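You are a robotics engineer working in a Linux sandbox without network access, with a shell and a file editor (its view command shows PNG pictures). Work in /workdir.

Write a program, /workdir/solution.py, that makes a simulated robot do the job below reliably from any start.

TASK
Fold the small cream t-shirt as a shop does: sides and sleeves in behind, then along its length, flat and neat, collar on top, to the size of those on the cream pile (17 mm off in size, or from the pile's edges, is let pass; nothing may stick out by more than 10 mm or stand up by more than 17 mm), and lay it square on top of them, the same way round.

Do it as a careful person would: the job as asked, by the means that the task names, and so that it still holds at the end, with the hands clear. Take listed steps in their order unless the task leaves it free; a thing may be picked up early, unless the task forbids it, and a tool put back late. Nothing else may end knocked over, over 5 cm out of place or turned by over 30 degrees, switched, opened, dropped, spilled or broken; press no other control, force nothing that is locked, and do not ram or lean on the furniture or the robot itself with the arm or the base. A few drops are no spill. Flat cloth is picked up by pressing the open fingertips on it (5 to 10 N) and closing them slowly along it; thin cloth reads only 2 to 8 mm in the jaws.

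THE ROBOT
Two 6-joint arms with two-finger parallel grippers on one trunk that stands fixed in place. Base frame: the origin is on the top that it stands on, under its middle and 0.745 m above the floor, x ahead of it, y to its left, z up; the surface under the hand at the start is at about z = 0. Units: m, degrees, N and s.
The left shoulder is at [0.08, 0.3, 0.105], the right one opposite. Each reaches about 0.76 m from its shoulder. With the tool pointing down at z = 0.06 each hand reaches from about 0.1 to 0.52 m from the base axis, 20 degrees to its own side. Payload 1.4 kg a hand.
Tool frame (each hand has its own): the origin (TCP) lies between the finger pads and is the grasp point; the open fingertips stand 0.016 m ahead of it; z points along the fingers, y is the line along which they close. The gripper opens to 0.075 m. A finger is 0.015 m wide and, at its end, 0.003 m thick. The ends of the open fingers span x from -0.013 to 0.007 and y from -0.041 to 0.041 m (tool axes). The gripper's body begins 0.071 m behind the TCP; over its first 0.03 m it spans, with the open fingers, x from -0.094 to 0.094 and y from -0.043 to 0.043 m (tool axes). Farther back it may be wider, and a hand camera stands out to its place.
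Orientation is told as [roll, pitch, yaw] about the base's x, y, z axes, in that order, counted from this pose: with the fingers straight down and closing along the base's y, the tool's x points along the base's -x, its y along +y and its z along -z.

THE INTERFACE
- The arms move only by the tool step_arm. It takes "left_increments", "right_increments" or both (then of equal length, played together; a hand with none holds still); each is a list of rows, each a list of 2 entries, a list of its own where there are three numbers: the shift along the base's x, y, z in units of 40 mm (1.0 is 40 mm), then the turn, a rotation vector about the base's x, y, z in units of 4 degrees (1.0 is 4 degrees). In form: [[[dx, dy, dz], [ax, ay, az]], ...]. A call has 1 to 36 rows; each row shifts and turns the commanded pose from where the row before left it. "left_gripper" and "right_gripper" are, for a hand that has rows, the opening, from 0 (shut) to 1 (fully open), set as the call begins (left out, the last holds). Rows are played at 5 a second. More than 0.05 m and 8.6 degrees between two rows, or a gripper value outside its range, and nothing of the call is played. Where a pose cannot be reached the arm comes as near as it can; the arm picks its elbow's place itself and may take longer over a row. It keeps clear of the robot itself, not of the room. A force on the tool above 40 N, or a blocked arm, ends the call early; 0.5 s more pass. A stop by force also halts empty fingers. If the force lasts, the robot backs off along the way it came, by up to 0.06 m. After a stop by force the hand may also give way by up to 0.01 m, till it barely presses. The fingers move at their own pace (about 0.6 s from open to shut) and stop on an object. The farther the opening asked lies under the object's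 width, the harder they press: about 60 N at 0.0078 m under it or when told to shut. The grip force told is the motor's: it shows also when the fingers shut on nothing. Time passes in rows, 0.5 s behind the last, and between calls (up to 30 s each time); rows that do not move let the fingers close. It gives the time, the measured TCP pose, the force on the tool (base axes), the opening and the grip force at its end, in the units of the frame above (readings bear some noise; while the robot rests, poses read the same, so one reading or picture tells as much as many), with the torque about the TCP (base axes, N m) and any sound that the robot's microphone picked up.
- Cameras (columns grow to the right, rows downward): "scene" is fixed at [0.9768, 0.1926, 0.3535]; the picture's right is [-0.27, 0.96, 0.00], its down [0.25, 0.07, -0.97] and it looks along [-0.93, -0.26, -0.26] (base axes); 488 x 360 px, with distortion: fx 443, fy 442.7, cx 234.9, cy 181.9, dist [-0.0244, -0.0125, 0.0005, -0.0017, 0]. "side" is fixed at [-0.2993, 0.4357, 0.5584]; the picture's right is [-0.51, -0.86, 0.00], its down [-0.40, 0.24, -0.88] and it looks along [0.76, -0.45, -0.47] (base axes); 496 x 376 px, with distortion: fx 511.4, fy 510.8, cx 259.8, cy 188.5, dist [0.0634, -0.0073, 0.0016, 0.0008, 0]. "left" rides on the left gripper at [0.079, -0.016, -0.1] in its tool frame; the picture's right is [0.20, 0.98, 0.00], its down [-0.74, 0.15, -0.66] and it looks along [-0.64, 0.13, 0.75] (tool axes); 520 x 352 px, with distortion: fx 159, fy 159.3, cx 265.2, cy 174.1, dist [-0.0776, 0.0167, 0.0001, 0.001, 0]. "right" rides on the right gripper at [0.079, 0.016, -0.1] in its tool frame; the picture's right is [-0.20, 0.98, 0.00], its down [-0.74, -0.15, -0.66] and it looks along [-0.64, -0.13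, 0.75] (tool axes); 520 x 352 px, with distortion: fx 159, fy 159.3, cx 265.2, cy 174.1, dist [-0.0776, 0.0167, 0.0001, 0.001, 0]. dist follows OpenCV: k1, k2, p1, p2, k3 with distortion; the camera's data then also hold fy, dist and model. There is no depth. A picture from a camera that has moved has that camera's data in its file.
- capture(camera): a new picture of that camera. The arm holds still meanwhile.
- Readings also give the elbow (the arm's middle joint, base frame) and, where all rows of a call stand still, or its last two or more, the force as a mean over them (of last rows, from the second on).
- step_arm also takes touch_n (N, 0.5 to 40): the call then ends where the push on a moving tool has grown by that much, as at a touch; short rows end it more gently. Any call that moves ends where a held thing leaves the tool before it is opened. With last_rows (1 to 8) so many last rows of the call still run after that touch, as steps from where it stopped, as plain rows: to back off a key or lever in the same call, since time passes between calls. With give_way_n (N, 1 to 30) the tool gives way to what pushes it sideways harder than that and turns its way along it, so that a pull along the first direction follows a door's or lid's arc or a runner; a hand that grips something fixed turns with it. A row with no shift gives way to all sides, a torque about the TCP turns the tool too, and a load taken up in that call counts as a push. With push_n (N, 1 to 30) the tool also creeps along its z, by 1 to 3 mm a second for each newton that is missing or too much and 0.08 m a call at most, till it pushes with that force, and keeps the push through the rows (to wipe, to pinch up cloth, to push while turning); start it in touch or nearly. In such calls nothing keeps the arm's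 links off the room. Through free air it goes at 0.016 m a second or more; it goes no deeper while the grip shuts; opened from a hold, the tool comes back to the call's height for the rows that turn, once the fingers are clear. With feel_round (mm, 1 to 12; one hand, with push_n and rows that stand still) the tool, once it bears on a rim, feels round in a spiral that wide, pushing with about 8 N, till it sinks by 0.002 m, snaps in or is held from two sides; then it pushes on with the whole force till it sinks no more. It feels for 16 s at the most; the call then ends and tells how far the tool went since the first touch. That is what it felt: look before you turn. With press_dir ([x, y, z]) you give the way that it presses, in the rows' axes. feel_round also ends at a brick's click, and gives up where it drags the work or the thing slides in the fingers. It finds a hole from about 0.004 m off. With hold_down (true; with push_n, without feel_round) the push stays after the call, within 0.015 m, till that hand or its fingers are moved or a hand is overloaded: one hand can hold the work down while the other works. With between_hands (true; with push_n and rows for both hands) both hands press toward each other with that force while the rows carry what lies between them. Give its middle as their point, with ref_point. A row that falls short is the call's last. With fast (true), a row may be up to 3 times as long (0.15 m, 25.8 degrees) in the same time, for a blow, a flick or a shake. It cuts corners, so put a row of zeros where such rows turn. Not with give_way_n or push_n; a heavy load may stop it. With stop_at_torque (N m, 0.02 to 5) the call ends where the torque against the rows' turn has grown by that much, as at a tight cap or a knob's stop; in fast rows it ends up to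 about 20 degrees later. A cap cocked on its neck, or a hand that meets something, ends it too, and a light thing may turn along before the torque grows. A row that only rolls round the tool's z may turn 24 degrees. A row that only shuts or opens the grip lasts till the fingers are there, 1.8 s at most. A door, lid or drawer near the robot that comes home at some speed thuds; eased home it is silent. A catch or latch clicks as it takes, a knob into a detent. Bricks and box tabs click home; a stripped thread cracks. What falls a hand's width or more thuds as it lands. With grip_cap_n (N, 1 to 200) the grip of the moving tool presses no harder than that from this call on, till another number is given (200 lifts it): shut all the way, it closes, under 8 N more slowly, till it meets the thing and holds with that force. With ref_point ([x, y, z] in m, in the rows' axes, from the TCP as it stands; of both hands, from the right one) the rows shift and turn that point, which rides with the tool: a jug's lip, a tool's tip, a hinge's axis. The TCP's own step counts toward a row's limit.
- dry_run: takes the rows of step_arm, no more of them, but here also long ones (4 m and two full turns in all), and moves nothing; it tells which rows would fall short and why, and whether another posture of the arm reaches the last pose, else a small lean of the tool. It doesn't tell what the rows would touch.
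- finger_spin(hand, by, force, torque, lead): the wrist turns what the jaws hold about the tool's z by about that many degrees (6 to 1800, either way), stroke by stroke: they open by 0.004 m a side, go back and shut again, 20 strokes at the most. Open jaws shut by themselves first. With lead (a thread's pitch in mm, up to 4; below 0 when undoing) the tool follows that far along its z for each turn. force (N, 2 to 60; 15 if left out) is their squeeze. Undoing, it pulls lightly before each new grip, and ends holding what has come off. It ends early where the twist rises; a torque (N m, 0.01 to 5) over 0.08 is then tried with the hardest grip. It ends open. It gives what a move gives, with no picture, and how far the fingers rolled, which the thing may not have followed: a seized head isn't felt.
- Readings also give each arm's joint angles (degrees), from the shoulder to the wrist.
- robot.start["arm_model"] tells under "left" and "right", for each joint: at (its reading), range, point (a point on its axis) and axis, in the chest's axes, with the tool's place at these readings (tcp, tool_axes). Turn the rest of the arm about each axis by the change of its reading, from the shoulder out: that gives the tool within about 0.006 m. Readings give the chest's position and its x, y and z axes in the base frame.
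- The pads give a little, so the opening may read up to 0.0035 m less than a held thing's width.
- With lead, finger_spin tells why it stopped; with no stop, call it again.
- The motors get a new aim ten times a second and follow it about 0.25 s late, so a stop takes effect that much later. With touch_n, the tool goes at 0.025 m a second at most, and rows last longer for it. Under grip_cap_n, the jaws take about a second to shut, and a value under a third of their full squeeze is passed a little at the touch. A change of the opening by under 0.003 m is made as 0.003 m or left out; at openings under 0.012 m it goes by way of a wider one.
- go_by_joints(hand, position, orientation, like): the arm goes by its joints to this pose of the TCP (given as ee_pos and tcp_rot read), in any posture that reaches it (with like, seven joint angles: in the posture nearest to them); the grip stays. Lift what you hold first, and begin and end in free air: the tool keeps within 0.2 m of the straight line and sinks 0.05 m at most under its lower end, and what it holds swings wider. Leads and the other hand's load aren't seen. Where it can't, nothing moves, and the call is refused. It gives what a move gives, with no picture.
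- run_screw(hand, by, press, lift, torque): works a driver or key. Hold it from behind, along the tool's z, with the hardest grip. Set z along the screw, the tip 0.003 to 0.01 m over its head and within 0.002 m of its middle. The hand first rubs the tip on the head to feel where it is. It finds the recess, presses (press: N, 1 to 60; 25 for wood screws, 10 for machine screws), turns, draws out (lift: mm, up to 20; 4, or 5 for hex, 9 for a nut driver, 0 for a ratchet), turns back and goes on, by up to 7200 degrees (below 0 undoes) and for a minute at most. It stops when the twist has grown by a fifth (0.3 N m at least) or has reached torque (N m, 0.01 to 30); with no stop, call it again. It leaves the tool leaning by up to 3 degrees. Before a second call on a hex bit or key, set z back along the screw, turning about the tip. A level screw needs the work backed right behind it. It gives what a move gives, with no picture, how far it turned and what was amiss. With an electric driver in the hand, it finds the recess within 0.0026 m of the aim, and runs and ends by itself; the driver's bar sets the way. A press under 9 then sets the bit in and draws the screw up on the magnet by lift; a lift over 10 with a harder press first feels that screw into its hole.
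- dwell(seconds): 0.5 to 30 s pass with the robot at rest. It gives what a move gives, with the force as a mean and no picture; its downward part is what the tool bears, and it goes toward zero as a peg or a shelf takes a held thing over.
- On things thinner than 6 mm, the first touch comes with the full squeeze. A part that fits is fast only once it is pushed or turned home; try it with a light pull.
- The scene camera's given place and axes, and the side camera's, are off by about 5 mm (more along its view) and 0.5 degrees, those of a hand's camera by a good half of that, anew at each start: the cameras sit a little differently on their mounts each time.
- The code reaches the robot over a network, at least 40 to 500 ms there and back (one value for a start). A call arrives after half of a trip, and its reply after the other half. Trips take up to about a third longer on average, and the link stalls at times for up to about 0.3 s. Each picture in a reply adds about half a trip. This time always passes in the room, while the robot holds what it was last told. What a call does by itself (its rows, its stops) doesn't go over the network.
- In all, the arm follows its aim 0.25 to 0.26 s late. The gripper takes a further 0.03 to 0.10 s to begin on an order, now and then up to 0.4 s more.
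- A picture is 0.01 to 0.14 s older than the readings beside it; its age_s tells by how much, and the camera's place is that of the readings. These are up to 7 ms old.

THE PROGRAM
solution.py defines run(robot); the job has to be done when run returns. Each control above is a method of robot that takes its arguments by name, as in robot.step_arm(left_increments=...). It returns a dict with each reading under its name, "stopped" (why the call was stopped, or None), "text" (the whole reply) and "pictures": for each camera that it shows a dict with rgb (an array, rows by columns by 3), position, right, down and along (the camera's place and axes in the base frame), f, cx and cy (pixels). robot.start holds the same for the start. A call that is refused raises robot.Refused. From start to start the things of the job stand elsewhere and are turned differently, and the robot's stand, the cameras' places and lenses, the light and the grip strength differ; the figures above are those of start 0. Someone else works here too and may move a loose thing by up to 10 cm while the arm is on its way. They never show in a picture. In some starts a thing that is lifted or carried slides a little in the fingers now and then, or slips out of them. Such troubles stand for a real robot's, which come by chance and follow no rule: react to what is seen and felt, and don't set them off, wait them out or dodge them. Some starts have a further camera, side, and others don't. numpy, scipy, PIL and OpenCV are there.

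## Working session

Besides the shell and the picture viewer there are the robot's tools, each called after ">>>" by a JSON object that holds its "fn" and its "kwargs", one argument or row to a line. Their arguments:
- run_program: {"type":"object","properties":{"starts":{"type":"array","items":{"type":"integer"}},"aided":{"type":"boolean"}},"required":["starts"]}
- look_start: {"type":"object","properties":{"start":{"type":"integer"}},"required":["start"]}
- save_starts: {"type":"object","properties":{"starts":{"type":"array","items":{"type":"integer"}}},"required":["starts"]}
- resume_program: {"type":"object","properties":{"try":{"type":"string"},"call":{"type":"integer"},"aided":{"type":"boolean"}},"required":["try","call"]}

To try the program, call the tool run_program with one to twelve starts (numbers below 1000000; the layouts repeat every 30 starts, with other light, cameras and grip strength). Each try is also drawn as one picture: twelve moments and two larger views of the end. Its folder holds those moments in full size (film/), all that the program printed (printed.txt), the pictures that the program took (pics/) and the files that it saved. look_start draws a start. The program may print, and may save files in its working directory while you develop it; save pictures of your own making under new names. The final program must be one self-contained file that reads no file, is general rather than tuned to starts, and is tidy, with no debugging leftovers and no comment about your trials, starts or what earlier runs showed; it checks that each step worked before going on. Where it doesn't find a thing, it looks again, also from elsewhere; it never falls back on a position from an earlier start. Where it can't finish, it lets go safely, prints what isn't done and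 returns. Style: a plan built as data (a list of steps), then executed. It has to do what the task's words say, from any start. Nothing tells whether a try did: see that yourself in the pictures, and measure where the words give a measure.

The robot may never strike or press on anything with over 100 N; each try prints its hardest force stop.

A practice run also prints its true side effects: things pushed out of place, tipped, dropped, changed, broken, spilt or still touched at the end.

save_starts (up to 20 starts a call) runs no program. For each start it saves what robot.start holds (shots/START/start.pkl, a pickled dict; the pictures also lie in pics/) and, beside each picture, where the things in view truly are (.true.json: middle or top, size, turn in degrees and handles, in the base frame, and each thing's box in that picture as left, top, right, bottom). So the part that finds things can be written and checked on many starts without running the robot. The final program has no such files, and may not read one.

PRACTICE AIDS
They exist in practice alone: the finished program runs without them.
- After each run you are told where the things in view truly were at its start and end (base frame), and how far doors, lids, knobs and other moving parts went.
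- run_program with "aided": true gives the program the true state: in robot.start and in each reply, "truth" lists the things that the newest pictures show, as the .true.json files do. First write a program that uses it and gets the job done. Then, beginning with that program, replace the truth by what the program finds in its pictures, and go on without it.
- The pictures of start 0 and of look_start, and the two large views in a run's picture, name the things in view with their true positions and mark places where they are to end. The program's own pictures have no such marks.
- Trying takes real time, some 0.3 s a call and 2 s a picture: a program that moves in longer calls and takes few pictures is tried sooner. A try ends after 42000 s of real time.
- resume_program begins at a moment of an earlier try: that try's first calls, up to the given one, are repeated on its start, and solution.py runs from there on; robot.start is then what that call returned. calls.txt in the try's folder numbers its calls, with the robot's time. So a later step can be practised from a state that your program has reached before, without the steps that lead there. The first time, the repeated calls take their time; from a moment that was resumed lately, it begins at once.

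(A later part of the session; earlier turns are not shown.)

```bash
cd /workdir && ls && cmp solution.py sol_072.py && wc -l solution.py && cat build.sh
```

```text
a1.py
a2.py
a3.py
a4.py
a5.py
a6.py
build.sh
c1.py
c2.pkl
c2.py
c3.py
c4.py
c5.py
c6.py
c7.py
clear.py
clear2.py
close.py
colfit.py
colfit2.py
crop.py
cross.py
cross2.py
cross3.py
drift.py
e1.py
e2.py
e3.py
e4.py
ed.py
endv.py
exp.sh
fin.py
fit4.pkl
forces.py
fric.py
gaps.sh
gauge.py
hang.py
hang2.py
hang3.py
hang4.py
hang5.py
hem.py
hem2.py
ink.py
lay.py
lean.py
lg.sh
lib0.py
lib1.py
lib2.py
m2.py
mean.npy
mont.py
p1st.py
pats.py
pats2.py
pics
pilefit.py
pilemv.py
pin.py
prof.py
rays.py
reach.py
res.py
roll.py
rot.py
rot2.py
runs
sheet.py
shots
sides.py
sim.py
sl.py
sl2.py
sol_069.py
sol_072.py
solution.py
src
src_012
src_014
src_021
src_022
src_026
src_032
src_033
src_037
src_040
src_052
src_060
src_065
src_069
stage.py
stages.py
start0
steer.py
steps.py
stereo.py
strain.py
strip.sh
summ.py
t1.py
t10.py
t11.py
t12.py
t13.py
t14.py
t15.py
t16.py
t17.py
t18.py
t19.py
t2.py
t20.py
t3.pkl
t3.py
t4.py
t5.py
t6.py
t7.py
t8.py
t9.py
tab.py
thick.py
tilt.py
top.py
touch.py
v
wall.py
wid.py
1732 solution.py
#!/bin/bash
cd /workdir/src
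if [ "$1" = final ]; then cat p1.py p2.py p3.py > ../solution.py; else cat p1.py p2.py p3.py dev.py vary.py > ../solution.py; fi
python -c "import ast;ast.parse(open('/workdir/solution.py').read())"
```

```bash
cd /workdir && sed -n 1,520p src/p3.py
```

```text
# -------------------------------------------------------------------- motion

class Rig:
    """Moves the arms along joint paths, always onward from where they are read to be."""

    TRAIL = np.radians([0.3, 0.8, 0.95, 0.75, 0.6, 0.55])
    ROW_TIME, MOST_ROWS = 0.2, 36
    ROW_UNITS, LONGEST_ROW = np.array([0.04, np.radians(4)]), np.array([0.048, np.radians(8.3)])

    def __init__(self, robot):
        self.robot = robot
        self.arms = [Arm(robot.start, side) for side in SIDES]
        self.trailing = np.zeros((2, 6))
        self.read(robot.start)
        self.mounts, self.lens_shifts = {}, {side: [] for side in SIDES}
        for side, (tcp, tool) in zip(SIDES, self.poses):
            picture = robot.start["pictures"].get(side) or robot.capture(camera=side)["pictures"][side]
            axes = np.column_stack([picture[name] for name in ("right", "down", "along")])
            self.mounts[side] = tool.T @ (picture["position"] - tcp), tool.T @ axes

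    def read(self, reply):
        self.reply = reply
        self.poses = [(np.array(reply[side + "_ee_pos"]),
                       Rotation.from_euler("xyz", reply[side + "_tcp_rot"], degrees=True).as_matrix() @ TOOL_DOWN)
                      for side in SIDES]
        self.q = np.array([arm.angles_for(*pose, np.radians(reply[side + "_joint angles"])[Arm.JOINTS])
                           for side, arm, pose in zip(SIDES, self.arms, self.poses)])
        self.gaps = np.array([reply[side + "_finger_gap"] for side in SIDES])

    def play(self, rows, opening=None, **options):
        """Play {side: rows of (shift in m, turn in rad)}; opening is the gap in m. False if it was cut short."""
        steps = np.array(list(rows.values()), float)
        pieces = (np.linalg.norm(steps, axis=-1) / self.LONGEST_ROW).max((0, 2)).astype(int) + 1
        steps = np.repeat(steps / pieces[:, None, None], pieces, 1) / self.ROW_UNITS[:, None]
        for first in range(0, steps.shape[1], self.MOST_ROWS):
            call = dict(options)
            for side, own in zip(rows, steps):
                call[side + "_increments"] = own[first:first + self.MOST_ROWS].tolist()
                if opening is not None:
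                    call[side + "_gripper"] = min(1.0, opening / FULL_GAP)
            self.read(self.robot.step_arm(**call))
            if self.reply["stopped"] or "out of reach" in self.reply["text"]:
                return False
        return True

    def hold(self, count, sides=SIDES, **options):
        return self.play({side: np.zeros((count, 2, 3)) for side in sides}, **options)

    def shift(self, shifts, **options):
        self.play({side: [[share * shift, np.zeros(3)] for share in (0.7, 0.3, 0.0)]
                   for side, shift in zip(SIDES, shifts)}, **options)

    def rise(self, height, sides=SIDES):
        """Straight up, which also takes back the depth that a push has left in the command."""
        before = self.q
        self.play({side: [[height / 3 * UP, np.zeros(3)]] * 3 for side in sides})
        self.trailing = np.where(np.abs(self.q - before) > 0.002, np.sign(self.q - before), self.trailing)

    def follow(self, path, speed=0.2, settle=0, **options):
        """Go through the postures of path, easing in and out and leading each joint by its friction."""
        path = np.concatenate([[self.q], path])
        tcps = np.stack([arm.chain(path[:, k])[0] for k, arm in enumerate(self.arms)], 1)
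        times = np.maximum(np.linalg.norm(np.diff(tcps, axis=0), axis=-1).max(1) / speed,
                           np.abs(np.diff(path, axis=0)).max((1, 2)) / 0.6)
        times = np.r_[0, np.cumsum(times + 1e-3)]
        pace = np.convolve(np.ones(int(np.ceil(times[-1] / self.ROW_TIME))), [1, 1])
        moments = np.r_[0, np.cumsum(pace) / pace.sum() * times[-1], [times[-1]] * settle]
        postures = np.apply_along_axis(lambda angles: np.interp(moments, times, angles), 0, path)
        commands = [postures[0] + self.TRAIL * self.trailing]
        for posture, change in zip(postures[1:], np.diff(postures, axis=0)):
            self.trailing = np.clip(self.trailing + change / 0.002, -1, 1)
            commands.append(posture + self.TRAIL * self.trailing)
        rows = {}
        for k, (side, arm) in enumerate(zip(SIDES, self.arms)):
            tcp, tool = arm.chain(np.array(commands)[:, k])[:2]
            rows[side] = np.stack([np.diff(tcp, axis=0), turn_between(tool[:-1], tool[1:])], 1)
        return self.play(rows, **options)

    def miss(self, posture):
        """How far the hands are from where that posture would have them."""
        return max(np.linalg.norm(arm.chain(q)[0] - pose[0]) for arm, q, pose in zip(self.arms, posture, self.poses))

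    def view(self, side):
        k = SIDES.index(side)
        picture = self.robot.capture(camera=side)["pictures"][side]
        offset, axes = self.mounts[side]
        tool = np.column_stack([picture[name] for name in ("right", "down", "along")]) @ axes.T
        tool = Rotation.from_matrix(tool).as_matrix()
        tcp = picture["position"] - tool @ offset
        view = View(picture, side, self.arms[k].angles_for(tcp, tool, self.q[k]), tcp, tool, self.gaps[k])
        shift = view.lens_shift() if view.gap > 0.02 else None
        if shift is not None:
            self.lens_shifts[side].append(shift)
        if self.lens_shifts[side]:
            view.read_place += tool @ np.median(self.lens_shifts[side], 0)
        other = self.arms[1 - k]
        view.obstacles = np.column_stack([other.balls(other.chain(self.q[1 - k])), Arm.RADII])
        return view


# --------------------------------------------------------------------- folds

# A place to hold, the line of the fold through it, the way out over the folded edge, and the fingers' point there.
Spot = namedtuple("Spot", "place ridge outward point", defaults=[FINGERTIP])
# A stretch of a fold's way that is gone in one call: so many waypoints, how fast, and how nearly it must end.
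Leg = namedtuple("Leg", "count speed tolerance", defaults=[np.inf])
# A stage in carrying the folded shirt: its place, the collar's tilt up, and how the hands lean.
Stage = namedtuple("Stage", "along height slack tilt lean", defaults=[0, 42])
# How it is landed: where it is held from its middle, by how many degrees letting go turns it, and the stages down.
Landing = namedtuple("Landing", "line swing stages")
# A slide of the pressing fingertips: how hard they press, how they shift, and the gap that they go to.
Stroke = namedtuple("Stroke", "force shift gap", defaults=[None])


class Fold:
    """What the two-handed moves have in common."""

    # The fingers' gap before they take hold, the least gap with all layers in it, and the gap to which they let go.
    OPENING, THINNEST, RELEASE = 0.045, 0.0018, 0.028
    # The fingers' way off the cloth: back along themselves, outward and up.
    RETREAT = ((0.03, 0.008, 0.004), (0.04, 0.008, 0.04))
    # How far the pressing fingers slide inward before they close.
    slide = 0.0

    def way_out(self, fingers):
        return -fingers


class Pinch(Fold):
    """A fold that begins by pinching the cloth up from above."""

    TWIST, UPRIGHT = 0.3, 0.6

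    def whole_way(self, height=0.0):
        """The waypoints, from the open fingers at that height over the spots."""
        spots = self.spots()
        down = {side: grip_goal(spot.place + height * UP, *spot[1:], slack=0.0007, level=0.015, square=0.12,
                                upright=self.UPRIGHT) for side, spot in spots.items()}
        return [down] + self.waypoints(spots)


class SideFold(Pinch):
    """Folds one side of the shirt in behind, one hand near the collar and one near the hem."""

    ALONG, LIFTS = (0.04, 0.405), (0.175, 0.12)
    # For the first fold and the second. The strip narrows toward the hem, which spreads again as it is turned under.
    ACROSS = ((0.089, 0.081), (0.09, 0.081))
    LEAN, SLIDE, BOW, COLLAR_AT, MOST_SHIFT = 30, 0.0195, 0.14, 0.64, 0.1
    LEGS = (Leg(2, 0.12, 0.02), Leg(1, 0.1), Leg(2, 0.1, 0.007))

    def __init__(self, shirt, side, hands, edge=None):
        """hands are those for the collar and the hem; edge is a line (y at x = 0.4, slope) to draw the fold to."""
        self.shirt, self.side, self.hands, self.edge = shirt, side, hands, edge
        self.slide, self.bow = (self.SLIDE, self.BOW) if shirt.folded else (0.0, 0.0)

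    def spots(self):
        shirt = self.shirt
        places = shirt.warp(np.column_stack([self.side * np.array(self.ACROSS[len(shirt.folded)]), self.ALONG]), 0.003)
        return {hand: Spot(place, shirt.along, self.side * shirt.across) for hand, place in zip(self.hands, places)}

    def ends(self, spots):
        """Where the pinched places come to lie, leaving room for the folds to come."""
        if self.edge is None:
            shift = np.clip(self.COLLAR_AT - self.shirt.values[0], 0, self.MOST_SHIFT) * (self.shirt.along[0] < 0)
            return {hand: spot._replace(place=spot.place - shift * spot.ridge) for hand, spot in spots.items()}
        places = np.array([spots[hand].place for hand in self.hands])
        middle, (_, ridge, outward, _) = places.mean(0), spots[self.hands[0]]
        y, slope = self.edge
        distance = max(0.0, (y + slope * (middle[0] - 0.4) - middle[1]) / outward[1])
        swing = turn(UP * np.clip(np.arctan(slope) - np.arctan(ridge[1] / ridge[0]), -2 * distance, 2 * distance))
        return {hand: Spot(middle + distance * outward + swing @ (place - middle), swing @ ridge, swing @ outward,
                           spots[hand].point)
                for hand, place in zip(self.hands, places)}

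    def waypoints(self, spots):
        """Up and inward till the side hangs, then down and outward over it."""
        def raised(up, inward, **options):
            shifts = [lift * (up * UP - inward * spots[hand].outward) for hand, lift in zip(self.hands, self.LIFTS)]
            return {hand: grip_goal(spots[hand].place + shift, *spots[hand][1:], **options)
                    for hand, shift in zip(self.hands, shifts)}

        ends = self.ends(spots)
        return [raised(0.5, 0.5 - 2 * self.bow, slack=0.006),
                raised(1.0, 1.0 - self.bow / 2, slack=0.004),
                raised(0.55, 0.55 - self.bow / 2, slack=0.004),
                raised(0.12, 0.12, slack=0.003, lean=self.LEAN / 2),
                {hand: grip_goal(spot.place + 0.012 * UP, *spot[1:], self.LEAN) for hand, spot in ends.items()}]


class CrossFold(Pinch):
    """A fold across the strip, the two hands side by side."""

    THINNEST, TWIST, UPRIGHT = 0.0038, 0.05, 0.25
    INSET, STRETCH, APART = 0.027, 0.003, 0.012
    # How far from the neck the hands pinch, and their way: distance toward the hem, height, lean and slack.
    LINE, WAY, STEERED_LEGS = 0.0, (), ()

    def __init__(self, shirt):
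        self.shirt, self.swing = shirt, 0.0

    def spots(self):
        shirt = self.shirt
        collar, middle, hem = (shirt.midway(along) + 0.008 * UP for along in (0.02, self.LINE, Shirt.LENGTH - 0.02))
        way = unit(hem - collar)
        half = (shirt.edge(1, self.LINE) + shirt.edge(-1, self.LINE)) / 2 - self.INSET
        ridge = np.cross(UP, way) * np.sign(way[0])
        return {side: Spot(middle + sign * half * ridge, ridge, way) for side, sign in zip(SIDES, (1, -1))}

    def waypoints(self, spots):
        left, right = spots["left"], spots["right"]
        start, half = (left.place + right.place) / 2 * [1, 1, 0], np.linalg.norm(left.place - right.place) / 2
        aside = (half + self.STRETCH) * turn(self.swing * UP) @ left.ridge
        return [{side: grip_goal(start + way * left.outward + height * UP + sign * aside, *spots[side][1:], lean, slack)
                 for side, sign in zip(SIDES, (1, -1))} for way, height, lean, slack in self.WAY]

    def splayed_way(self):
        """The whole way with the hands leaning well apart, as a draft for planning."""
        spots = self.spots()
        return [{side: grip_goal(waypoint[side].place, *spots[side][1:], slant=(0.0, -0.55 * sign), upright=0.1)
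                 for side, sign in zip(SIDES, (1, -1))} for waypoint in self.whole_way()]

    def shift(self, spots):
        """How far the fold draws the collar along."""
        return (self.WAY[-1][0] + 0.015) * spots["left"].outward


class HemTuck(CrossFold):
    """Turns the hem in behind, lifting so little that the collar half stays flat on the table."""

    LINE, OPENING = 0.34, 0.052
    WAY = ((-0.035, 0.05, 10, 0.005), (-0.07, 0.098, 30, 0.003), (-0.057, 0.07, 30, 0.003),
           (-0.022, 0.06, 30, 0.003), (0.015, 0.045, 30, 0.003), (0.044, 0.022, 30, 0.002))
    LEGS = (Leg(1, 0.08), Leg(1, 0.08), Leg(1, 0.08), Leg(3, 0.08, 0.007))


class HalfFold(CrossFold):
    """Draws the middle of the strip on over the tucked hem, so low that the sleeves stay in at the shoulders."""

    LINE, OPENING = 0.222, 0.047
    WAY = ((0.02, 0.058, 0, 0.005), (0.07, 0.105, 0, 0.004), (0.118, 0.116, 0, 0.004),
           (0.165, 0.1, 0, 0.004), (0.205, 0.06, 10, 0.003), (0.233, 0.02, 25, 0.002))
    LEGS = (Leg(1, 0.08), Leg(2, 0.08, 0.006))
    STEERED_LEGS = (Leg(1, 0.08, 0.005), Leg(1, 0.08, 0.004), Leg(1, 0.08, 0.004))
    # How much of the collar end stays on the table, and how far the hands may swing to steer it.
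    TRAIN, MOST_SWING = 0.065, np.radians(10)


class Transfer(Fold):
    """Carries the folded shirt by its sides, a finger slid under each, and lays it on the pile."""

    OPENING, CLOSING, RELEASE, TWIST = 0.06, (0.036, 0.018, 0.0), 0.038, 0.5
    RETREAT = ((0.03, 0.014, -0.004), (0.045, 0.024, 0.035))
    # How deep the hands hold, and how they lean to get under the packet.
    BITE, SCOOP_LEAN = 0.033, 58
    # The farther ahead the packet lies, the more the near and the far hand slant ahead, to spare a full stretch.
    AHEAD, SLANTS = (0.25, 0.48), ((0.0, 0.17), (0.07, 0.57))
    # The fingertip that slants more goes past the other by this much for each unit of slant.
    SKEW = 0.025
    # The hand that lets go last draws the packet its way by this much.
    DRAG = 0.005
    # Each hand gives in by this much, for a taut cloth would pull the packet aside as one hand lets go.
    EASE = 0.004
    LIFT = (Stage(0.0, 0.055, 0.006), Stage(0.0, 0.13, 0.01))
    # The fold lands first and is drawn out straight by going on toward the collar; going back does the same for that.
    # The slanting hands let a collar that is next to the robot droop more, so it is held nearer and tilted up more.
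    COLLAR_FAR = Landing(-0.002, 0.0, (
        Stage(0.04, 0.125, 0.012, 15), Stage(0.04, 0.098, 0.006, 15), Stage(0.02, 0.074, 0.004, 15),
        Stage(-0.028, 0.052, 0.003, 10), Stage(-0.028, 0.03, 0.002, 0, 48), Stage(0.003, 0.023, 0.0015, 0, 55)))
    COLLAR_NEAR = Landing(-0.012, 2.5, (
        Stage(0.048, 0.125, 0.012, 24), Stage(0.048, 0.099, 0.006, 24), Stage(0.023, 0.075, 0.004, 25),
        Stage(-0.021, 0.052, 0.003, 24), Stage(-0.021, 0.03, 0.002, 17, 48), Stage(0.003, 0.023, 0.0015, 9, 55)))
    LEGS_THERE = (Leg(2, 0.1), Leg(1, 0.1))
    LEGS_DOWN = (Leg(1, 0.1, 0.008), Leg(2, 0.08), Leg(2, 0.06, 0.006), Leg(1, 0.05, 0.008))

    def __init__(self, packet, pile):
        self.packet, self.pile = packet, pile
        self.landing = self.COLLAR_NEAR if pile.along[0] > 0 else self.COLLAR_FAR
        self.slants = {side: (0.0, np.interp(packet.values[0], self.AHEAD, slants) * np.sign(packet.along[0]))
                       for side, slants in zip(pile.near_and_far, self.SLANTS)}

    @staticmethod
    def lower_tips(opening):
        return [FINGERTIP + sign * (opening / 2 + 0.003) * TOOL_Y for sign in (1, -1)]

    def way_out(self, fingers):
        return unit(part(fingers, self.pile.along) - fingers)

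    def spots(self):
        packet, spots = self.packet, {}
        signs, slants = np.sign(packet.along[0]) * np.array([1, -1]), np.array([self.slants[side][1] for side in SIDES])
        alongs = self.landing.line + self.SKEW * (slants - slants.mean())
        for side, sign, along, point in zip(SIDES, signs, alongs, self.lower_tips(self.OPENING)):
            place = packet.lay([sign * packet.half_width(along), along], 0.0)
            spots[side] = Spot(place, packet.along, sign * packet.across, point)
        return spots

    def beside(self, distance, height):
        """The lower fingertips so far outside the edges."""
        return {side: grip_goal(spot.place + distance * spot.outward + height * UP, *spot[1:], self.SCOOP_LEAN,
                                slack=0.001, slant=self.slants[side], level=0.03, square=0.07, upright=0.07)
                for side, spot in self.spots().items()}

    def whole_way(self):
        held = {side: Spot(spot.place - self.BITE * spot.outward, *spot[1:3]) for side, spot in self.spots().items()}
        return [self.beside(-self.BITE, 0.0)] + self.waypoints(held)

    def waypoints(self, spots):
        """Up, over to a place beside the pile from which one hand sees it, and down on to it."""
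        def waypoint(middle, swing, stage):
            flat = turn(swing * UP)
            tilted = flat @ turn(np.radians(stage.tilt) * packet.across)
            middle = middle + stage.along * pile.along + stage.height * UP
            return {side: grip_goal(middle + flat @ (place - self.EASE * outward - pivot) * [1, 1, 0], tilted @ ridge,
                                    flat @ outward, point, stage.lean, stage.slack, self.slants[side], tilted @ UP,
                                    square=0.1, upright=0.1)
                    for side, (place, ridge, outward, point) in spots.items()}

        packet, pile = self.packet, self.pile
        pivot, target = packet.lay([0, 0], 0.0), pile.lay([-pile.outer_side * self.DRAG, 0], pile.top)
        swing = swing_between(packet.along, pile.along) + pile.outer_side * np.radians(self.landing.swing)
        lookout = target - [0.04, 0.095 * np.sign(pile.values[1]), 0.0]
        return [*(waypoint(pivot, 0.0, stage) for stage in self.LIFT),
                waypoint(lookout, swing, Stage(0.0, 0.13, np.array([0.02, 0.02, 0.006]))),
                *(waypoint(target, swing, stage) for stage in self.landing.stages)]


# --------------------------------------------------------------------- hands

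class Hands:
    """What the two hands can do: go, look, take hold of the cloth, carry it and let it go."""

    PRESSES, GLIDE = (7.0, 10.0), 3.0
    # Under these gaps the fingers hold nothing, and too little to lift.
    EMPTY, SCANT = 0.001, 0.0014
    BERTHS = (0.0, 0.01, 0.02)
    ASIDE = {side: look_goal(np.array([0.35, y, 0.0]), 0.33, TOOL_X) for side, y in zip(SIDES, (0.2, -0.2))}

    def __init__(self, robot):
        self.rig = Rig(robot)
        self.world = World(self.rig.arms)
        self.planner = Planner(self.rig.arms)
        self.way_back = []

    def poses(self):
        """Where the TCPs truly are, and the tools' axes."""
        return [arm.chain(q)[:2] for arm, q in zip(self.planner.true_arms, self.rig.q)]

    def tips(self, points=(FINGERTIP, FINGERTIP)):
        return np.array([tcp + tool @ point for (tcp, tool), point in zip(self.poses(), points)])

    def travel(self, posture, **options):
        """Through free air to a posture, with a wider berth each time that the way is cut short."""
        for berth in self.BERTHS:
            self.planner.wariness = berth + 0.008
            way = self.planner.transit(self.rig.q, posture, berth / self.BERTHS[-1])
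            self.planner.wariness = 0.0
            if self.rig.follow(way, speed=0.22, settle=1, **options):
                return
        if self.rig.miss(posture) > 0.03:
            raise Setback("the arms found no free way")

    def fit(self, views, things):
        """Fit the views to the things. Returns for each thing whether one of the views matched it."""
        shares = np.array([self.world.observe(view, things) for view in views])
        self.planner.true_arms = [self.world.true_arm(side) for side in SIDES]
        return (np.nan_to_num(shares) >= World.MATCH).any(0)

    def look(self, thing):
        return self.fit([self.rig.view(side) for side in SIDES], [thing])[0]

    def look_from(self, goals):
        """A view from each hand that has a goal; a hand without one stands aside."""
        self.planner.wariness = 0.01
        self.travel(self.planner.best([{**self.ASIDE, **goals}], near=self.rig.q)[0][0], opening=FULL_GAP)
        return [self.rig.view(side) for side in SIDES if side in goals]

    def press(self, force, shifts, count, turns=(0.0, 0.0), **options):
        """Bear down with that force while each hand in shifts slides by its shift and turns, in count rows."""
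        rows = {side: [[shift / count * np.ones(3), rotvec / count * np.ones(3)]] * count
                for (side, shift), rotvec in zip(shifts.items(), turns)}
        self.rig.play(rows, push_n=force, press_dir=[0, 0, -1], **options)

    def press_till_felt(self, force, sides, count):
        """Bear down for count rows, and longer where a hand does not yet feel half of that force."""
        for rows in (count, 4, 4):
            self.press(force, dict.fromkeys(sides, 0.0), rows)
            if all(self.rig.reply[side + "_contact_force"][2] > force / 2 for side in sides):
                return

    def touch(self, height):
        """Tell the estimate that the lower fingertip of each hand is at that height."""
        for side, q, gap in zip(SIDES, self.rig.q, self.rig.gaps):
            corners = np.vstack([TIP_CORNERS + sign * (gap / 2 + 0.003) * TOOL_Y for sign in (1, -1)])
            self.world.touch(side, q, corners, height, 0.001)
        self.planner.true_arms = [self.world.true_arm(side) for side in SIDES]

    def hover(self, fold, postures):
        """Bring the open fingers just over the fold's spots, looking on the way down. Returns the postures."""
        def above(height):
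            postures[:] = self.planner.solve(fold.whole_way(height), postures, twist=fold.TWIST)[0]
            return postures[0].copy()

        self.travel(above(0.05), opening=fold.OPENING)
        if not self.look(fold.shirt):
            raise Setback("the shirt is not where it was")
        for heights in ((0.025,), (0.008,), (0.025, 0.008), (0.025, 0.008), (0.025, 0.008)):
            self.rig.follow([above(height) for height in heights], speed=0.06, settle=1)
            self.look(fold.shirt)
            spots = fold.spots()
            misses = [abs((tip - spots[side].place) @ spots[side].outward) for side, tip in zip(SIDES, self.tips())]
            if heights[-1] < 0.01 and max(misses) < 0.002:
                break
        return postures

    def slide(self, distance, outward):
        """Slide the pressing fingers inward. That tips the hands, so the outer fingers are then set down again."""
        self.press(self.PRESSES[0], dict.fromkeys(SIDES, -distance * outward), 3)
        tilts = [max(0.0, 1.25 * tool[2, 1] * (tool[:, 1] @ outward) + np.radians(1)) for _, tool in self.poses()]
        self.press(self.PRESSES[0], dict.fromkeys(SIDES, 0.0), 3, np.outer(tilts, np.cross(UP, outward)))

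    def pinch(self, fold, postures):
        """Pinch up the cloth. Returns the spots that were pressed, those now held, and the postures to go on."""
        postures = self.hover(fold, postures)
        self.press_till_felt(self.PRESSES[0], SIDES, 8)
        if isinstance(fold, SideFold):
            self.touch(0.002)
        self.look(fold.shirt)
        pressed, before = fold.spots(), self.tips()
        for side, (tcp, tool) in zip(SIDES, self.poses()):
            corner = TIP_CORNERS[np.argmin(TIP_CORNERS @ tool[2])]
            place = np.r_[(tcp + tool @ corner)[:2], pressed[side].place[2]]
            pressed[side] = pressed[side]._replace(place=place, point=corner)
        if fold.slide:
            self.slide(fold.slide, pressed["left"].outward)
        self.press(self.PRESSES[0], dict.fromkeys(SIDES, 0.0), 6, opening=0.0)
        thin = {side: 0.0 for side, gap in zip(SIDES, self.rig.gaps) if gap < fold.THINNEST}
        if thin:
            self.press(self.PRESSES[0], thin, 5, opening=fold.OPENING)
            self.press(self.PRESSES[1], thin, 5)
            self.press(self.PRESSES[1], thin, 6, opening=0.0)
            self.rig.rise(0.007, list(thin))
        self.rig.rise(0.022)
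        held = {side: pressed[side]._replace(place=pressed[side].place + shift * [1, 1, 0])
                for side, shift in zip(SIDES, self.tips() - before)}
        self.way_back = []
        self.check_hold(fold, held, self.SCANT)
        return pressed, held, postures[1:]

    def scoop(self, fold, postures):
        """Slide a finger under each edge and close. Returns the spots now held, and the postures to go on."""
        def beside(distance, height):
            return self.planner.solve([fold.beside(distance, height)], postures[:1])[0]

        self.travel(beside(0.03, 0.06)[0], opening=fold.OPENING)
        if not self.look(fold.packet):
            raise Setback("the folded shirt is not where it was")
        for height in (0.025, 0.006):
            self.rig.follow(beside(0.018, height), speed=0.06, settle=1)
        self.press(self.GLIDE, dict.fromkeys(SIDES, 0.0), 8)
        if self.tips(fold.lower_tips(fold.OPENING))[:, 2].max() > 0.013:
            self.rig.rise(0.08)
            raise Setback("a hand found no room beside the shirt", steps_back=1)
        self.touch(0.0)
        edges, ridges, outward, lower = (np.array(field) for field in zip(*fold.spots().values()))
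        aim = self.tips(lower)
        for _ in range(3):
            rest = fold.BITE + ((self.tips(lower) - edges) * outward).sum(1, keepdims=True)
            if rest.max() < 0.004:
                break
            aim = aim - rest * outward
            self.press(self.GLIDE, dict(zip(SIDES, -rest * outward)), int(rest.max() / 0.006) + 1)
        # The table's friction has strained the arms. That is let out first, and then the grip closes in stages,
        # so that the lower fingers stay where they are. Last, the strain from the taut cloth is let out too.
        self.press(self.GLIDE, dict(zip(SIDES, part(self.tips(lower) - aim, outward))), 3)
        aim = self.tips()
        for opening in fold.CLOSING:
            misses = edges - fold.BITE * outward - self.tips(fold.lower_tips(opening))
            shifts = part(misses, outward) + 0.6 * part(misses, UP)
            self.rig.shift(shifts, opening=opening)
            aim = aim + shifts
        self.rig.shift(part(self.tips() - aim, outward))
        held = {side: Spot(*fields) for side, *fields in zip(SIDES, self.tips(), ridges, outward)}
        fold.slants = {side: held[side].ridge @ tool[:, 1:] for side, (_, tool) in zip(SIDES, self.poses())}
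        self.rig.rise(0.02)
        self.way_back = []
        self.check_hold(fold, held)
        return held, postures[1:]

    def check_hold(self, fold, spots, least=EMPTY):
        if self.rig.gaps.min() < least or "left the tool" in self.rig.reply["text"]:
            self.put_back(fold, spots)
            raise Setback("the cloth did not stay in the fingers")

    def put_back(self, fold, spots):
        """Take the cloth back the way that it came, and let it go."""
        if self.way_back:
            self.rig.follow(self.way_back[::-1], speed=0.1, settle=1)
        self.let_go(fold, spots)

    def carry(self, fold, spots, postures, legs):
        """Go these legs of what is left of the fold's way, the cloth taut between the hands.

        postures are a guess for each waypoint that is left. Returns those that are left afterwards.
        """
        waypoints = fold.waypoints(spots)
        for count, speed, tolerance in legs:
            for berth in self.BERTHS:
                self.planner.wariness = berth
                guess = np.concatenate([[self.rig.q], postures])
                way = self.planner.solve([{}] + waypoints[-len(postures):], guess, fixed=[0], twist=fold.TWIST)[0]
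                self.planner.wariness = 0.0
                arrived = self.rig.follow(way[1:count + 1], speed=speed, settle=1)
                halfway = (way[:count] + way[1:count + 1]) / 2
                passed = count if arrived else np.abs(halfway - self.rig.q).sum((1, 2)).argmin()
                self.way_back += list(way[:passed])
                self.check_hold(fold, spots)
                if arrived and self.rig.miss(way[count]) > tolerance:
                    self.rig.follow([way[count]], speed=speed, settle=1)
```

```bash
cd /workdir && sed -n 520,900p src/p3.py
```

```text
                    self.rig.follow([way[count]], speed=speed, settle=1)
                postures, count = way[passed + 1:], count - passed
                if arrived:
                    break
            postures = postures[count:]
        return postures

    def glide(self, ways):
        """Take the fingertips through the places in ways, turning as little as can be. A hand with no way stays."""
        waypoints = [{} for _ in next(iter(ways.values()))]
        for side, tip, (_, tool) in zip(SIDES, self.tips(), self.poses()):
            aims = [(TOOL_Z, axis, tool[:, 2] @ axis, 0.15) for axis in np.eye(3)] + [(TOOL_Y, tool[:, 0], 0.0, 0.1)]
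            for waypoint, place in zip(waypoints, ways.get(side, itertools.repeat(tip))):
                waypoint[side] = Goal(FINGERTIP, place, 0.003, aims)
        self.rig.follow(self.planner.solve(waypoints, np.array([self.rig.q] * len(waypoints)))[0], speed=0.08)

    def let_go(self, fold, spots):
        """Open a little at these spots and draw the fingers off the cloth, outward and up."""
        self.rig.hold(3, list(spots), opening=fold.RELEASE)
        self.glide({side: [tip + back * fold.way_out(tool[:, 2]) + out * spots[side].outward + rise * UP
                           for back, out, rise in fold.RETREAT]
                    for side, tip, (_, tool) in zip(SIDES, self.tips(), self.poses()) if side in spots})

    def let_go_in_turn(self, fold, spots):
        """The first hand lets go and then holds the cloth down, so that the second does not draw it along."""
        first, second = spots
        place = self.tips()[SIDES.index(first)]
        self.let_go(fold, {first: spots[first]})
        self.glide({first: [place + 0.06 * UP, place + 0.02 * UP]})
        self.press(self.GLIDE, {first: 0.0}, 9)
        self.let_go(fold, {second: spots[second]})
        self.rig.rise(0.02, [first])
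        self.glide({first: [place + 0.06 * UP]})

    def bear_on(self, side, spots, opening, strokes=()):
        """Press one hand's parted fingertips down on each spot, and make the strokes there.

        The other hand stands aside. Returns how far the fingertips slid at the last spot.
        """
        def way(spot, *heights):
            goals = [grip_goal(spot.place + height * UP, *spot[1:], level=0.03) for height in heights]
            self.planner.wariness = 0.01
            return [{**self.ASIDE, side: goal} for goal in goals]

        def go(waypoints):
            path = self.planner.solve(waypoints, np.array([self.rig.q] * len(waypoints)))[0]
            return self.rig.follow(path, speed=0.12)

        k, slid = SIDES.index(side), np.zeros(3)
        self.travel(self.planner.best(way(spots[0], 0.1), near=self.rig.q)[0][0], opening=opening)
        for spot in spots:
            if go(way(spot, 0.08, 0.018)):
                self.press(self.PRESSES[0], {side: 0.0}, 5)
                before = self.tips()[k]
                for force, shift, gap in strokes:
                    self.press(force, {side: shift}, int(np.linalg.norm(shift) / 0.006) + 2, opening=gap)
                self.rig.rise(0.02, [side])
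                slid = (self.tips()[k] - before) * [1, 1, 0]
            go(way(spot._replace(place=spot.place + slid), 0.085))
            if self.rig.gaps[k] > opening + 0.005:
                self.rig.hold(1, [side], opening=opening)
        return slid

    def give_up(self):
        """Set down whatever is held, open, and draw up clear."""
        holding = self.rig.gaps < 0.015
        if holding.any():
            drop = max(self.tips()[holding, 2].min() - 0.02, 0.001)
            self.rig.play({side: [[-drop / 8 * UP, np.zeros(3)]] * 8 for side in SIDES}, touch_n=5.0)
        self.rig.hold(4, opening=0.04)
        self.rig.rise(np.clip(0.15 - self.tips()[:, 2].min(), 0.003, 0.13))


# ----------------------------------------------------------------------- job

class Job:
    """The steps of the job."""

    # Where the cameras look from at each try: ahead, height, and two pairs of places to the side.
    VANTAGES = ((0.34, 0.33, ((0.3, -0.08), (0.08, -0.3))),
                (0.42, 0.3, ((0.34, -0.02), (0.02, -0.34))),
                (0.27, 0.36, ((0.24, -0.14), (0.14, -0.24))))
    # The line to which the first fold is drawn, so that both hands reach the second.
    EDGE, SLOPE = 0.05, -0.15
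    # Where the ridge that carrying leaves is spread out, and where the fold is pressed, from the pile's middle.
    SPREADS = ((0.045, 0.0), (-0.045, 0.0), (-0.045, 0.045), (0.045, 0.045))
    PATS = ((0.043, 0.088), (-0.043, 0.088))
    LET_PASS = 0.017

    def __init__(self, robot):
        self.hands = Hands(robot)
        self.world, self.planner = self.hands.world, self.hands.planner
        self.shirt, self.packet, self.pile = self.world.things
        self.work = self.shirt
        self.room = 0.0
        self.clearances = itertools.count(0.11, 0.02)

    def keep_clear_of_pile(self):
        """The pile is an obstacle, and on its side the room goes on only as far as the table was seen to."""
        reach = max(self.room, Planner.ROOM, np.abs(self.pile.outline()[:, 1]).max() + 0.04)
        self.planner.pile = self.pile
        self.planner.bounds = [-Planner.ROOM, reach] if self.pile.values[1] > 0 else [-reach, Planner.ROOM]

    def expect(self, thing, values, spread):
        """Tell the estimate anew what the first of the thing's values should be."""
        self.world.forget(self.world.slots[thing][:len(values)], values, spread)

    def survey(self):
        hands, work, pile = self.hands, self.work, self.pile
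        for ahead, height, pairs in self.VANTAGES:
            views = []
            for pair in pairs:
                views += hands.look_from({side: look_goal(np.array([ahead, y, 0.0]), height, TOOL_X)
                                          for side, y in zip(SIDES, pair)})
            self.expect(work, search(work, views), Shirt.SPREAD[:3])
            hands.fit(views, [work])
            self.expect(pile, search(pile, views, avoid=work.lay(work.PRINT, 0.0)), Pile.SPREAD[:3])
            self.keep_clear_of_pile()
            near, far = self.pile.near_and_far
            views = dict(zip(SIDES, hands.look_from({near: look_goal(pile.lay([0, 0], 0.0), 0.27, pile.across),
                                                     far: look_goal(work.lay(work.PRINT, 0.0), 0.22, work.across)})))
            if hands.fit(views.values(), [work, pile]).all():
                if not work.found:
                    self.shirt.print_image = self.shirt.print_in(views[far])
                work.found = pile.found = True
                self.room = room_beyond(pile, views[near])
                self.keep_clear_of_pile()
                return
        raise Failed("the shirt or the pile was not found as it should lie")

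    def look_over_work(self):
        """Look at the shirt from both sides, and see that it lies as it should. Returns the views."""
        work = self.work
        left = 0.1 * work.across * np.sign(work.across[1])
        views = self.hands.look_from({side: look_goal(work.middle, 0.29, work.along, sign * left)
                                      for side, sign in zip(SIDES, (1, -1))})
        if not self.hands.fit(views, [work])[0]:
            raise Setback("the shirt does not lie as it should")
        return views

    def fold_side(self, next_to_pile):
        """Next to the pile the far hand takes the farther end; on the other side, whichever has the easier way."""
        hands, shirt, toward = self.hands, self.shirt, np.sign(self.pile.values[1])
        if next_to_pile:
            edge = (toward * min(self.EDGE, np.abs(self.pile.outline()[:, 1]).min() - 0.07), toward * self.SLOPE)
            order = self.pile.near_and_far[::1 if shirt.along[0] > 0 else -1]
            folds = [SideFold(shirt, int(np.sign(shirt.across[1]) * toward), order, edge)]
        else:
            folds = [SideFold(shirt, -shirt.folded[0], order) for order in (SIDES, SIDES[::-1])]
        ways, costs = zip(*[self.planner.best(fold.whole_way(), fold.TWIST) for fold in folds])
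        fold = folds[np.argmin(costs)]
        pressed, held, postures = hands.pinch(fold, ways[np.argmin(costs)])
        hands.carry(fold, held, postures, fold.LEGS)
        ends = fold.ends(held)
        hands.let_go(fold, ends)
        self.expect_side_fold(fold, pressed, ends)

    def expect_side_fold(self, fold, pressed, ends):
        """The edge should run through the places that were pressed, and these should lie where they were let go."""
        shirt = self.shirt
        flat = shirt.own(np.array([pressed[hand].place for hand in fold.hands]))
        places = [ends[hand].place + (fold.OPENING / 2 - 0.003) * ends[hand].outward for hand in fold.hands]
        way, own_way = places[1] - places[0], flat[1] - flat[0]
        angle = np.arctan2(way[1], way[0]) - np.arctan2(own_way[0], own_way[1])
        origin = places[0] - shirt.lay(flat[0], 0.0, (0.0, 0.0, angle))
        shirt.folded.append(fold.side)
        values = np.r_[origin[:2], angle, 0, 0, 0, 0.003 * len(shirt.folded), shirt.values[7:]]
        line = np.polyfit(flat[:, 1], fold.side * flat[:, 0], 1)
        values[Shirt.EDGE[fold.side]] = *np.polyval(line, [0, Shirt.LENGTH]), 0.0
        self.expect(shirt, values, [0.015, 0.015, 0.04, 0.006, 0.015, 0.04, 0.003, *[0.008, 0.008, 0.005] * 2, 0.003])
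        shirt.retrace()

    def fold_across(self, fold):
        """Make a fold across the strip. Returns how far it drew the collar along."""
        hands, self.planner.apart = self.hands, fold.APART
        postures = self.planner.best(fold.whole_way(), fold.TWIST, draft=fold.splayed_way())[0]
        pressed, held, postures = hands.pinch(fold, postures)
        lead = (pressed["left"].place + pressed["right"].place) / 2 - self.shirt.midway(0.02)
        postures = hands.carry(fold, held, postures, fold.LEGS)
        for leg in fold.STEERED_LEGS:
            self.steer(fold, held, lead)
            postures = hands.carry(fold, held, postures, [leg])
        hands.let_go(fold, held)
        self.planner.apart = 0.0
        return fold.shift(held)

    def steer(self, fold, held, lead):
        """Look how the collar trails behind the hands, and swing these so that it comes in line with lead."""
        shirt, extent, points = self.shirt, self.shirt.extent, [spot.point for spot in held.values()]
        middle = self.hands.tips(points).mean(0)
        neck = middle - np.sqrt((fold.LINE - 0.015) ** 2 - middle[2] ** 2) * unit(lead)
        self.expect(shirt, np.r_[neck[:2], shirt.values[2]], [0.02, 0.02, 0.08])
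        shirt.retrace(fold.TRAIN)
        if self.hands.look(shirt):
            left, right = self.hands.tips(points)
            stray = swing_between(lead, (left + right) / 2 - shirt.midway(0.02))
            swing = swing_between(held["left"].ridge, left - right) - stray
            fold.swing = np.clip(swing, -fold.MOST_SWING, fold.MOST_SWING)
        shirt.retrace(extent)

    def tuck_hem(self):
        shirt = self.shirt
        shift = self.fold_across(HemTuck(shirt))
        self.expect(shirt, np.r_[shirt.values[:2] + shift[:2], shirt.values[2:]],
                    [0.015, 0.015, 0.04, 0.005, 0.015, 0.02, 0.004, *[0.004, 0.004, 0.003] * 2, 0.004])
        shirt.retrace(HemTuck.LINE - 0.03)

    def check_hem(self):
        """Where the hem would lie if it had not gone under, the table's warmer colour must show."""
        shirt, views = self.shirt, self.look_over_work()
        patch = np.array(list(itertools.product(np.linspace(-0.04, 0.04, 5), np.linspace(-0.01, 0.01, 3))))
        steps = np.array([view.from_above(view.warmth, shirt.warp(patch + [0, Shirt.LENGTH - 0.04], 0.0))
                          - view.from_above(view.warmth, shirt.warp(patch + [0, shirt.extent - 0.04], 0.02))
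                          for view in views])
        if (steps < 0.1).sum() > (steps > 0.1).sum():
            raise Setback("the hem did not go under", steps_back=1)

    def fold_in_half(self):
        shirt = self.shirt
        middle, way = shirt.midway(-Packet.PATTERN[0, 1]), shirt.midway(HalfFold.LINE) - shirt.midway(0.02)
        middle += self.fold_across(HalfFold(shirt))
        self.expect(self.packet, np.r_[middle[:2], np.arctan2(way[1], way[0]), np.zeros(8)], Packet.SPREAD)
        self.work = self.packet
        self.work.found = True

    def draw(self, spot, shift):
        """Slide the packet over the table under the far hand's fingertips, and look where it has got to."""
        moved = self.hands.bear_on(self.pile.near_and_far[1], [spot], 0.07, [Stroke(Hands.GLIDE, shift)])
        self.expect(self.packet, self.packet.values[:3] + moved, [0.01, 0.015, 0.08])
        self.look_over_work()

    def draw_ahead(self):
        """Where the pile is a long reach the far hand has to slant ahead, which it cannot do close to its foot."""
        packet, pile = self.packet, self.pile
        wrist, foot = pile.lay([-0.21 * pile.outer_side, 0.0], 0.0), self.world.arms[pile.near_and_far[1]].points[0]
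        lack = np.interp(np.linalg.norm((wrist - foot)[:2]), (0.53, 0.63), (0.2, 0.33)) - packet.values[0]
        if lack > 0.025:
            self.draw(Spot(packet.lay([0, 0], 0.0), packet.along, packet.across), -(lack + 0.02) * packet.along)

    def make_room(self):
        """Draw the packet aside till a hand has room between it and the pile; more room each time it is asked."""
        packet, clearance = self.packet, next(self.clearances)
        for _ in range(4):
            side = -np.sign(packet.across[1] * self.pile.values[1])
            edge = packet.lay([(-side * packet.half_width(along), along) for along in (-0.07, 0.0, 0.07)], 0.0)
            lack = clearance - self.pile.distance(edge).min()
            if lack <= 0:
                return
            # Close to the robot it is drawn ahead as well, away from the far arm's foot.
            shift = (lack + 0.024) * (side * packet.across + [packet.values[0] < 0.3, 0, 0])
            self.draw(Spot(packet.lay([side * 0.052, -0.012], 0.0), packet.across, packet.along), shift)
        raise Failed("the folded shirt could not be drawn clear of the pile")

    def lay_on_pile(self):
        hands, pile, fold = self.hands, self.pile, Transfer(self.packet, self.pile)
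        postures = self.planner.best(fold.whole_way(), fold.TWIST, spins=[0])[0]
        # A look from the very postures in which the shirt will be laid down shows where the hands truly are there.
        for posture in postures[-5:-3]:
            hands.travel(posture, opening=FULL_GAP)
            if not hands.look(pile):
                raise Setback("the pile is not where it was")
        held, postures = hands.scoop(fold, postures)
        postures = hands.carry(fold, held, postures, fold.LEGS_THERE)
        if not self.pile_in_place():
            hands.put_back(fold, held)
            raise Setback("the pile is not where it was")
        hands.carry(fold, held, postures, fold.LEGS_DOWN)
        near, far = self.pile.near_and_far
        beyond = pile.outer_side * pile.across
        hands.let_go_in_turn(fold, {far: held[far]._replace(outward=-beyond),
                                    near: held[near]._replace(outward=beyond)})
        self.expect(self.packet, np.r_[pile.values[:3], pile.top, self.packet.values[4:]], Packet.SPREAD)

    def pile_in_place(self):
        """Look past the shirt that hangs between the hands. False if the pile's outline is plainly not there."""
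        view = self.hands.rig.view(self.pile.near_and_far[0])
        middle = self.hands.tips().mean(0) - 0.03 * UP
        balls = [np.r_[middle + along * self.pile.along, 0.09] for along in (-0.05, 0.05)]
        view.obstacles = np.vstack([view.obstacles, balls])
        return not self.world.observe(view, [self.pile], learn=False)[0] < 0.3

    def smooth_out(self):
        """The fingertips part as they press, so that the pile is not drawn along."""
        pile = self.pile
        spots = [Spot(place, pile.across, pile.along) for place in pile.lay(self.SPREADS, pile.top)]
        strokes = [Stroke(Hands.PRESSES[0], 0.003 * pile.along, gap) for gap in (0.055, 0.065, FULL_GAP)]
        self.hands.bear_on(pile.near_and_far[0], spots, 0.045, strokes)

    def press_flat(self):
        spots = [Spot(place, self.pile.along, self.pile.across) for place in self.pile.lay(self.PATS, self.pile.top)]
        self.hands.bear_on(self.pile.near_and_far[0], spots, 0.048)

    def check_result(self):
        """Outlines of one colour are easily taken for each other, so the print must be in its place as well."""
        packet, pile, views = self.packet, self.pile, []
        for shift in np.outer((0.09, -0.09), pile.along):
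            views += self.hands.look_from({pile.near_and_far[0]: look_goal(packet.middle, 0.3, pile.along, shift)})
        if not self.hands.fit(views, [packet])[0]:
            raise Failed("the shirt does not lie on the pile as it should")
        edges, ink = pile.own(packet.outline()), pile.own(packet.print_place(views))
        strays = [edges.max(0) - pile.SIZE / 2, edges.min(0) + pile.SIZE / 2, ink - packet.INK]
        errors = {"off in size": np.abs(np.ptp(packet.shape(), axis=0) - pile.SIZE).max(),
                  "off the pile's edges": np.abs(strays).max(),
                  "thicker than the others": packet.greatest_thickness(views) - pile.THICKNESS}
        verdict = "The shirt lies folded on the pile" if max(errors.values()) <= self.LET_PASS else "Not done as asked"
        print("%s: it is %s." % (verdict, ", ".join("%.0f mm %s" % (1000 * mm, name) for name, mm in errors.items())))


Step = namedtuple("Step", "name action arguments", defaults=[{}])

PLAN = [
    Step("find the shirt and the pile", Job.survey),
    Step("fold the side next to the pile in behind", Job.fold_side, {"next_to_pile": True}),
    Step("check the first side", Job.look_over_work),
    Step("fold the other side in behind", Job.fold_side, {"next_to_pile": False}),
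    Step("check the second side", Job.look_over_work),
    Step("turn the hem in behind", Job.tuck_hem),
    Step("check the hem", Job.check_hem),
    Step("fold the shirt in half along its length", Job.fold_in_half),
    Step("check the fold", Job.look_over_work),
    Step("draw it within reach of both hands", Job.draw_ahead),
    Step("make room beside it", Job.make_room),
    Step("lay it on the pile", Job.lay_on_pile),
    Step("smooth it out", Job.smooth_out),
    Step("press the fold flat", Job.press_flat),
    Step("check how it lies", Job.check_result),
]
MOST_SETBACKS = 4


def run(robot):
    job, index, setbacks, lost = Job(robot), 0, 0, False
    while index < len(PLAN):
        try:
            if lost:
                job.survey()
            PLAN[index].action(job, **PLAN[index].arguments)
            index, lost = index + 1, False
        except (Failed, robot.Refused) as trouble:
            if not isinstance(trouble, Setback) or setbacks == MOST_SETBACKS:
                with contextlib.suppress(robot.Refused):
                    job.hands.give_up()
                print("Stopped: %s. Not done: %s." % (trouble, "; ".join(step.name for step in PLAN[index:])))
                return
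            index, setbacks, lost = index - trouble.steps_back, setbacks + 1, True
```

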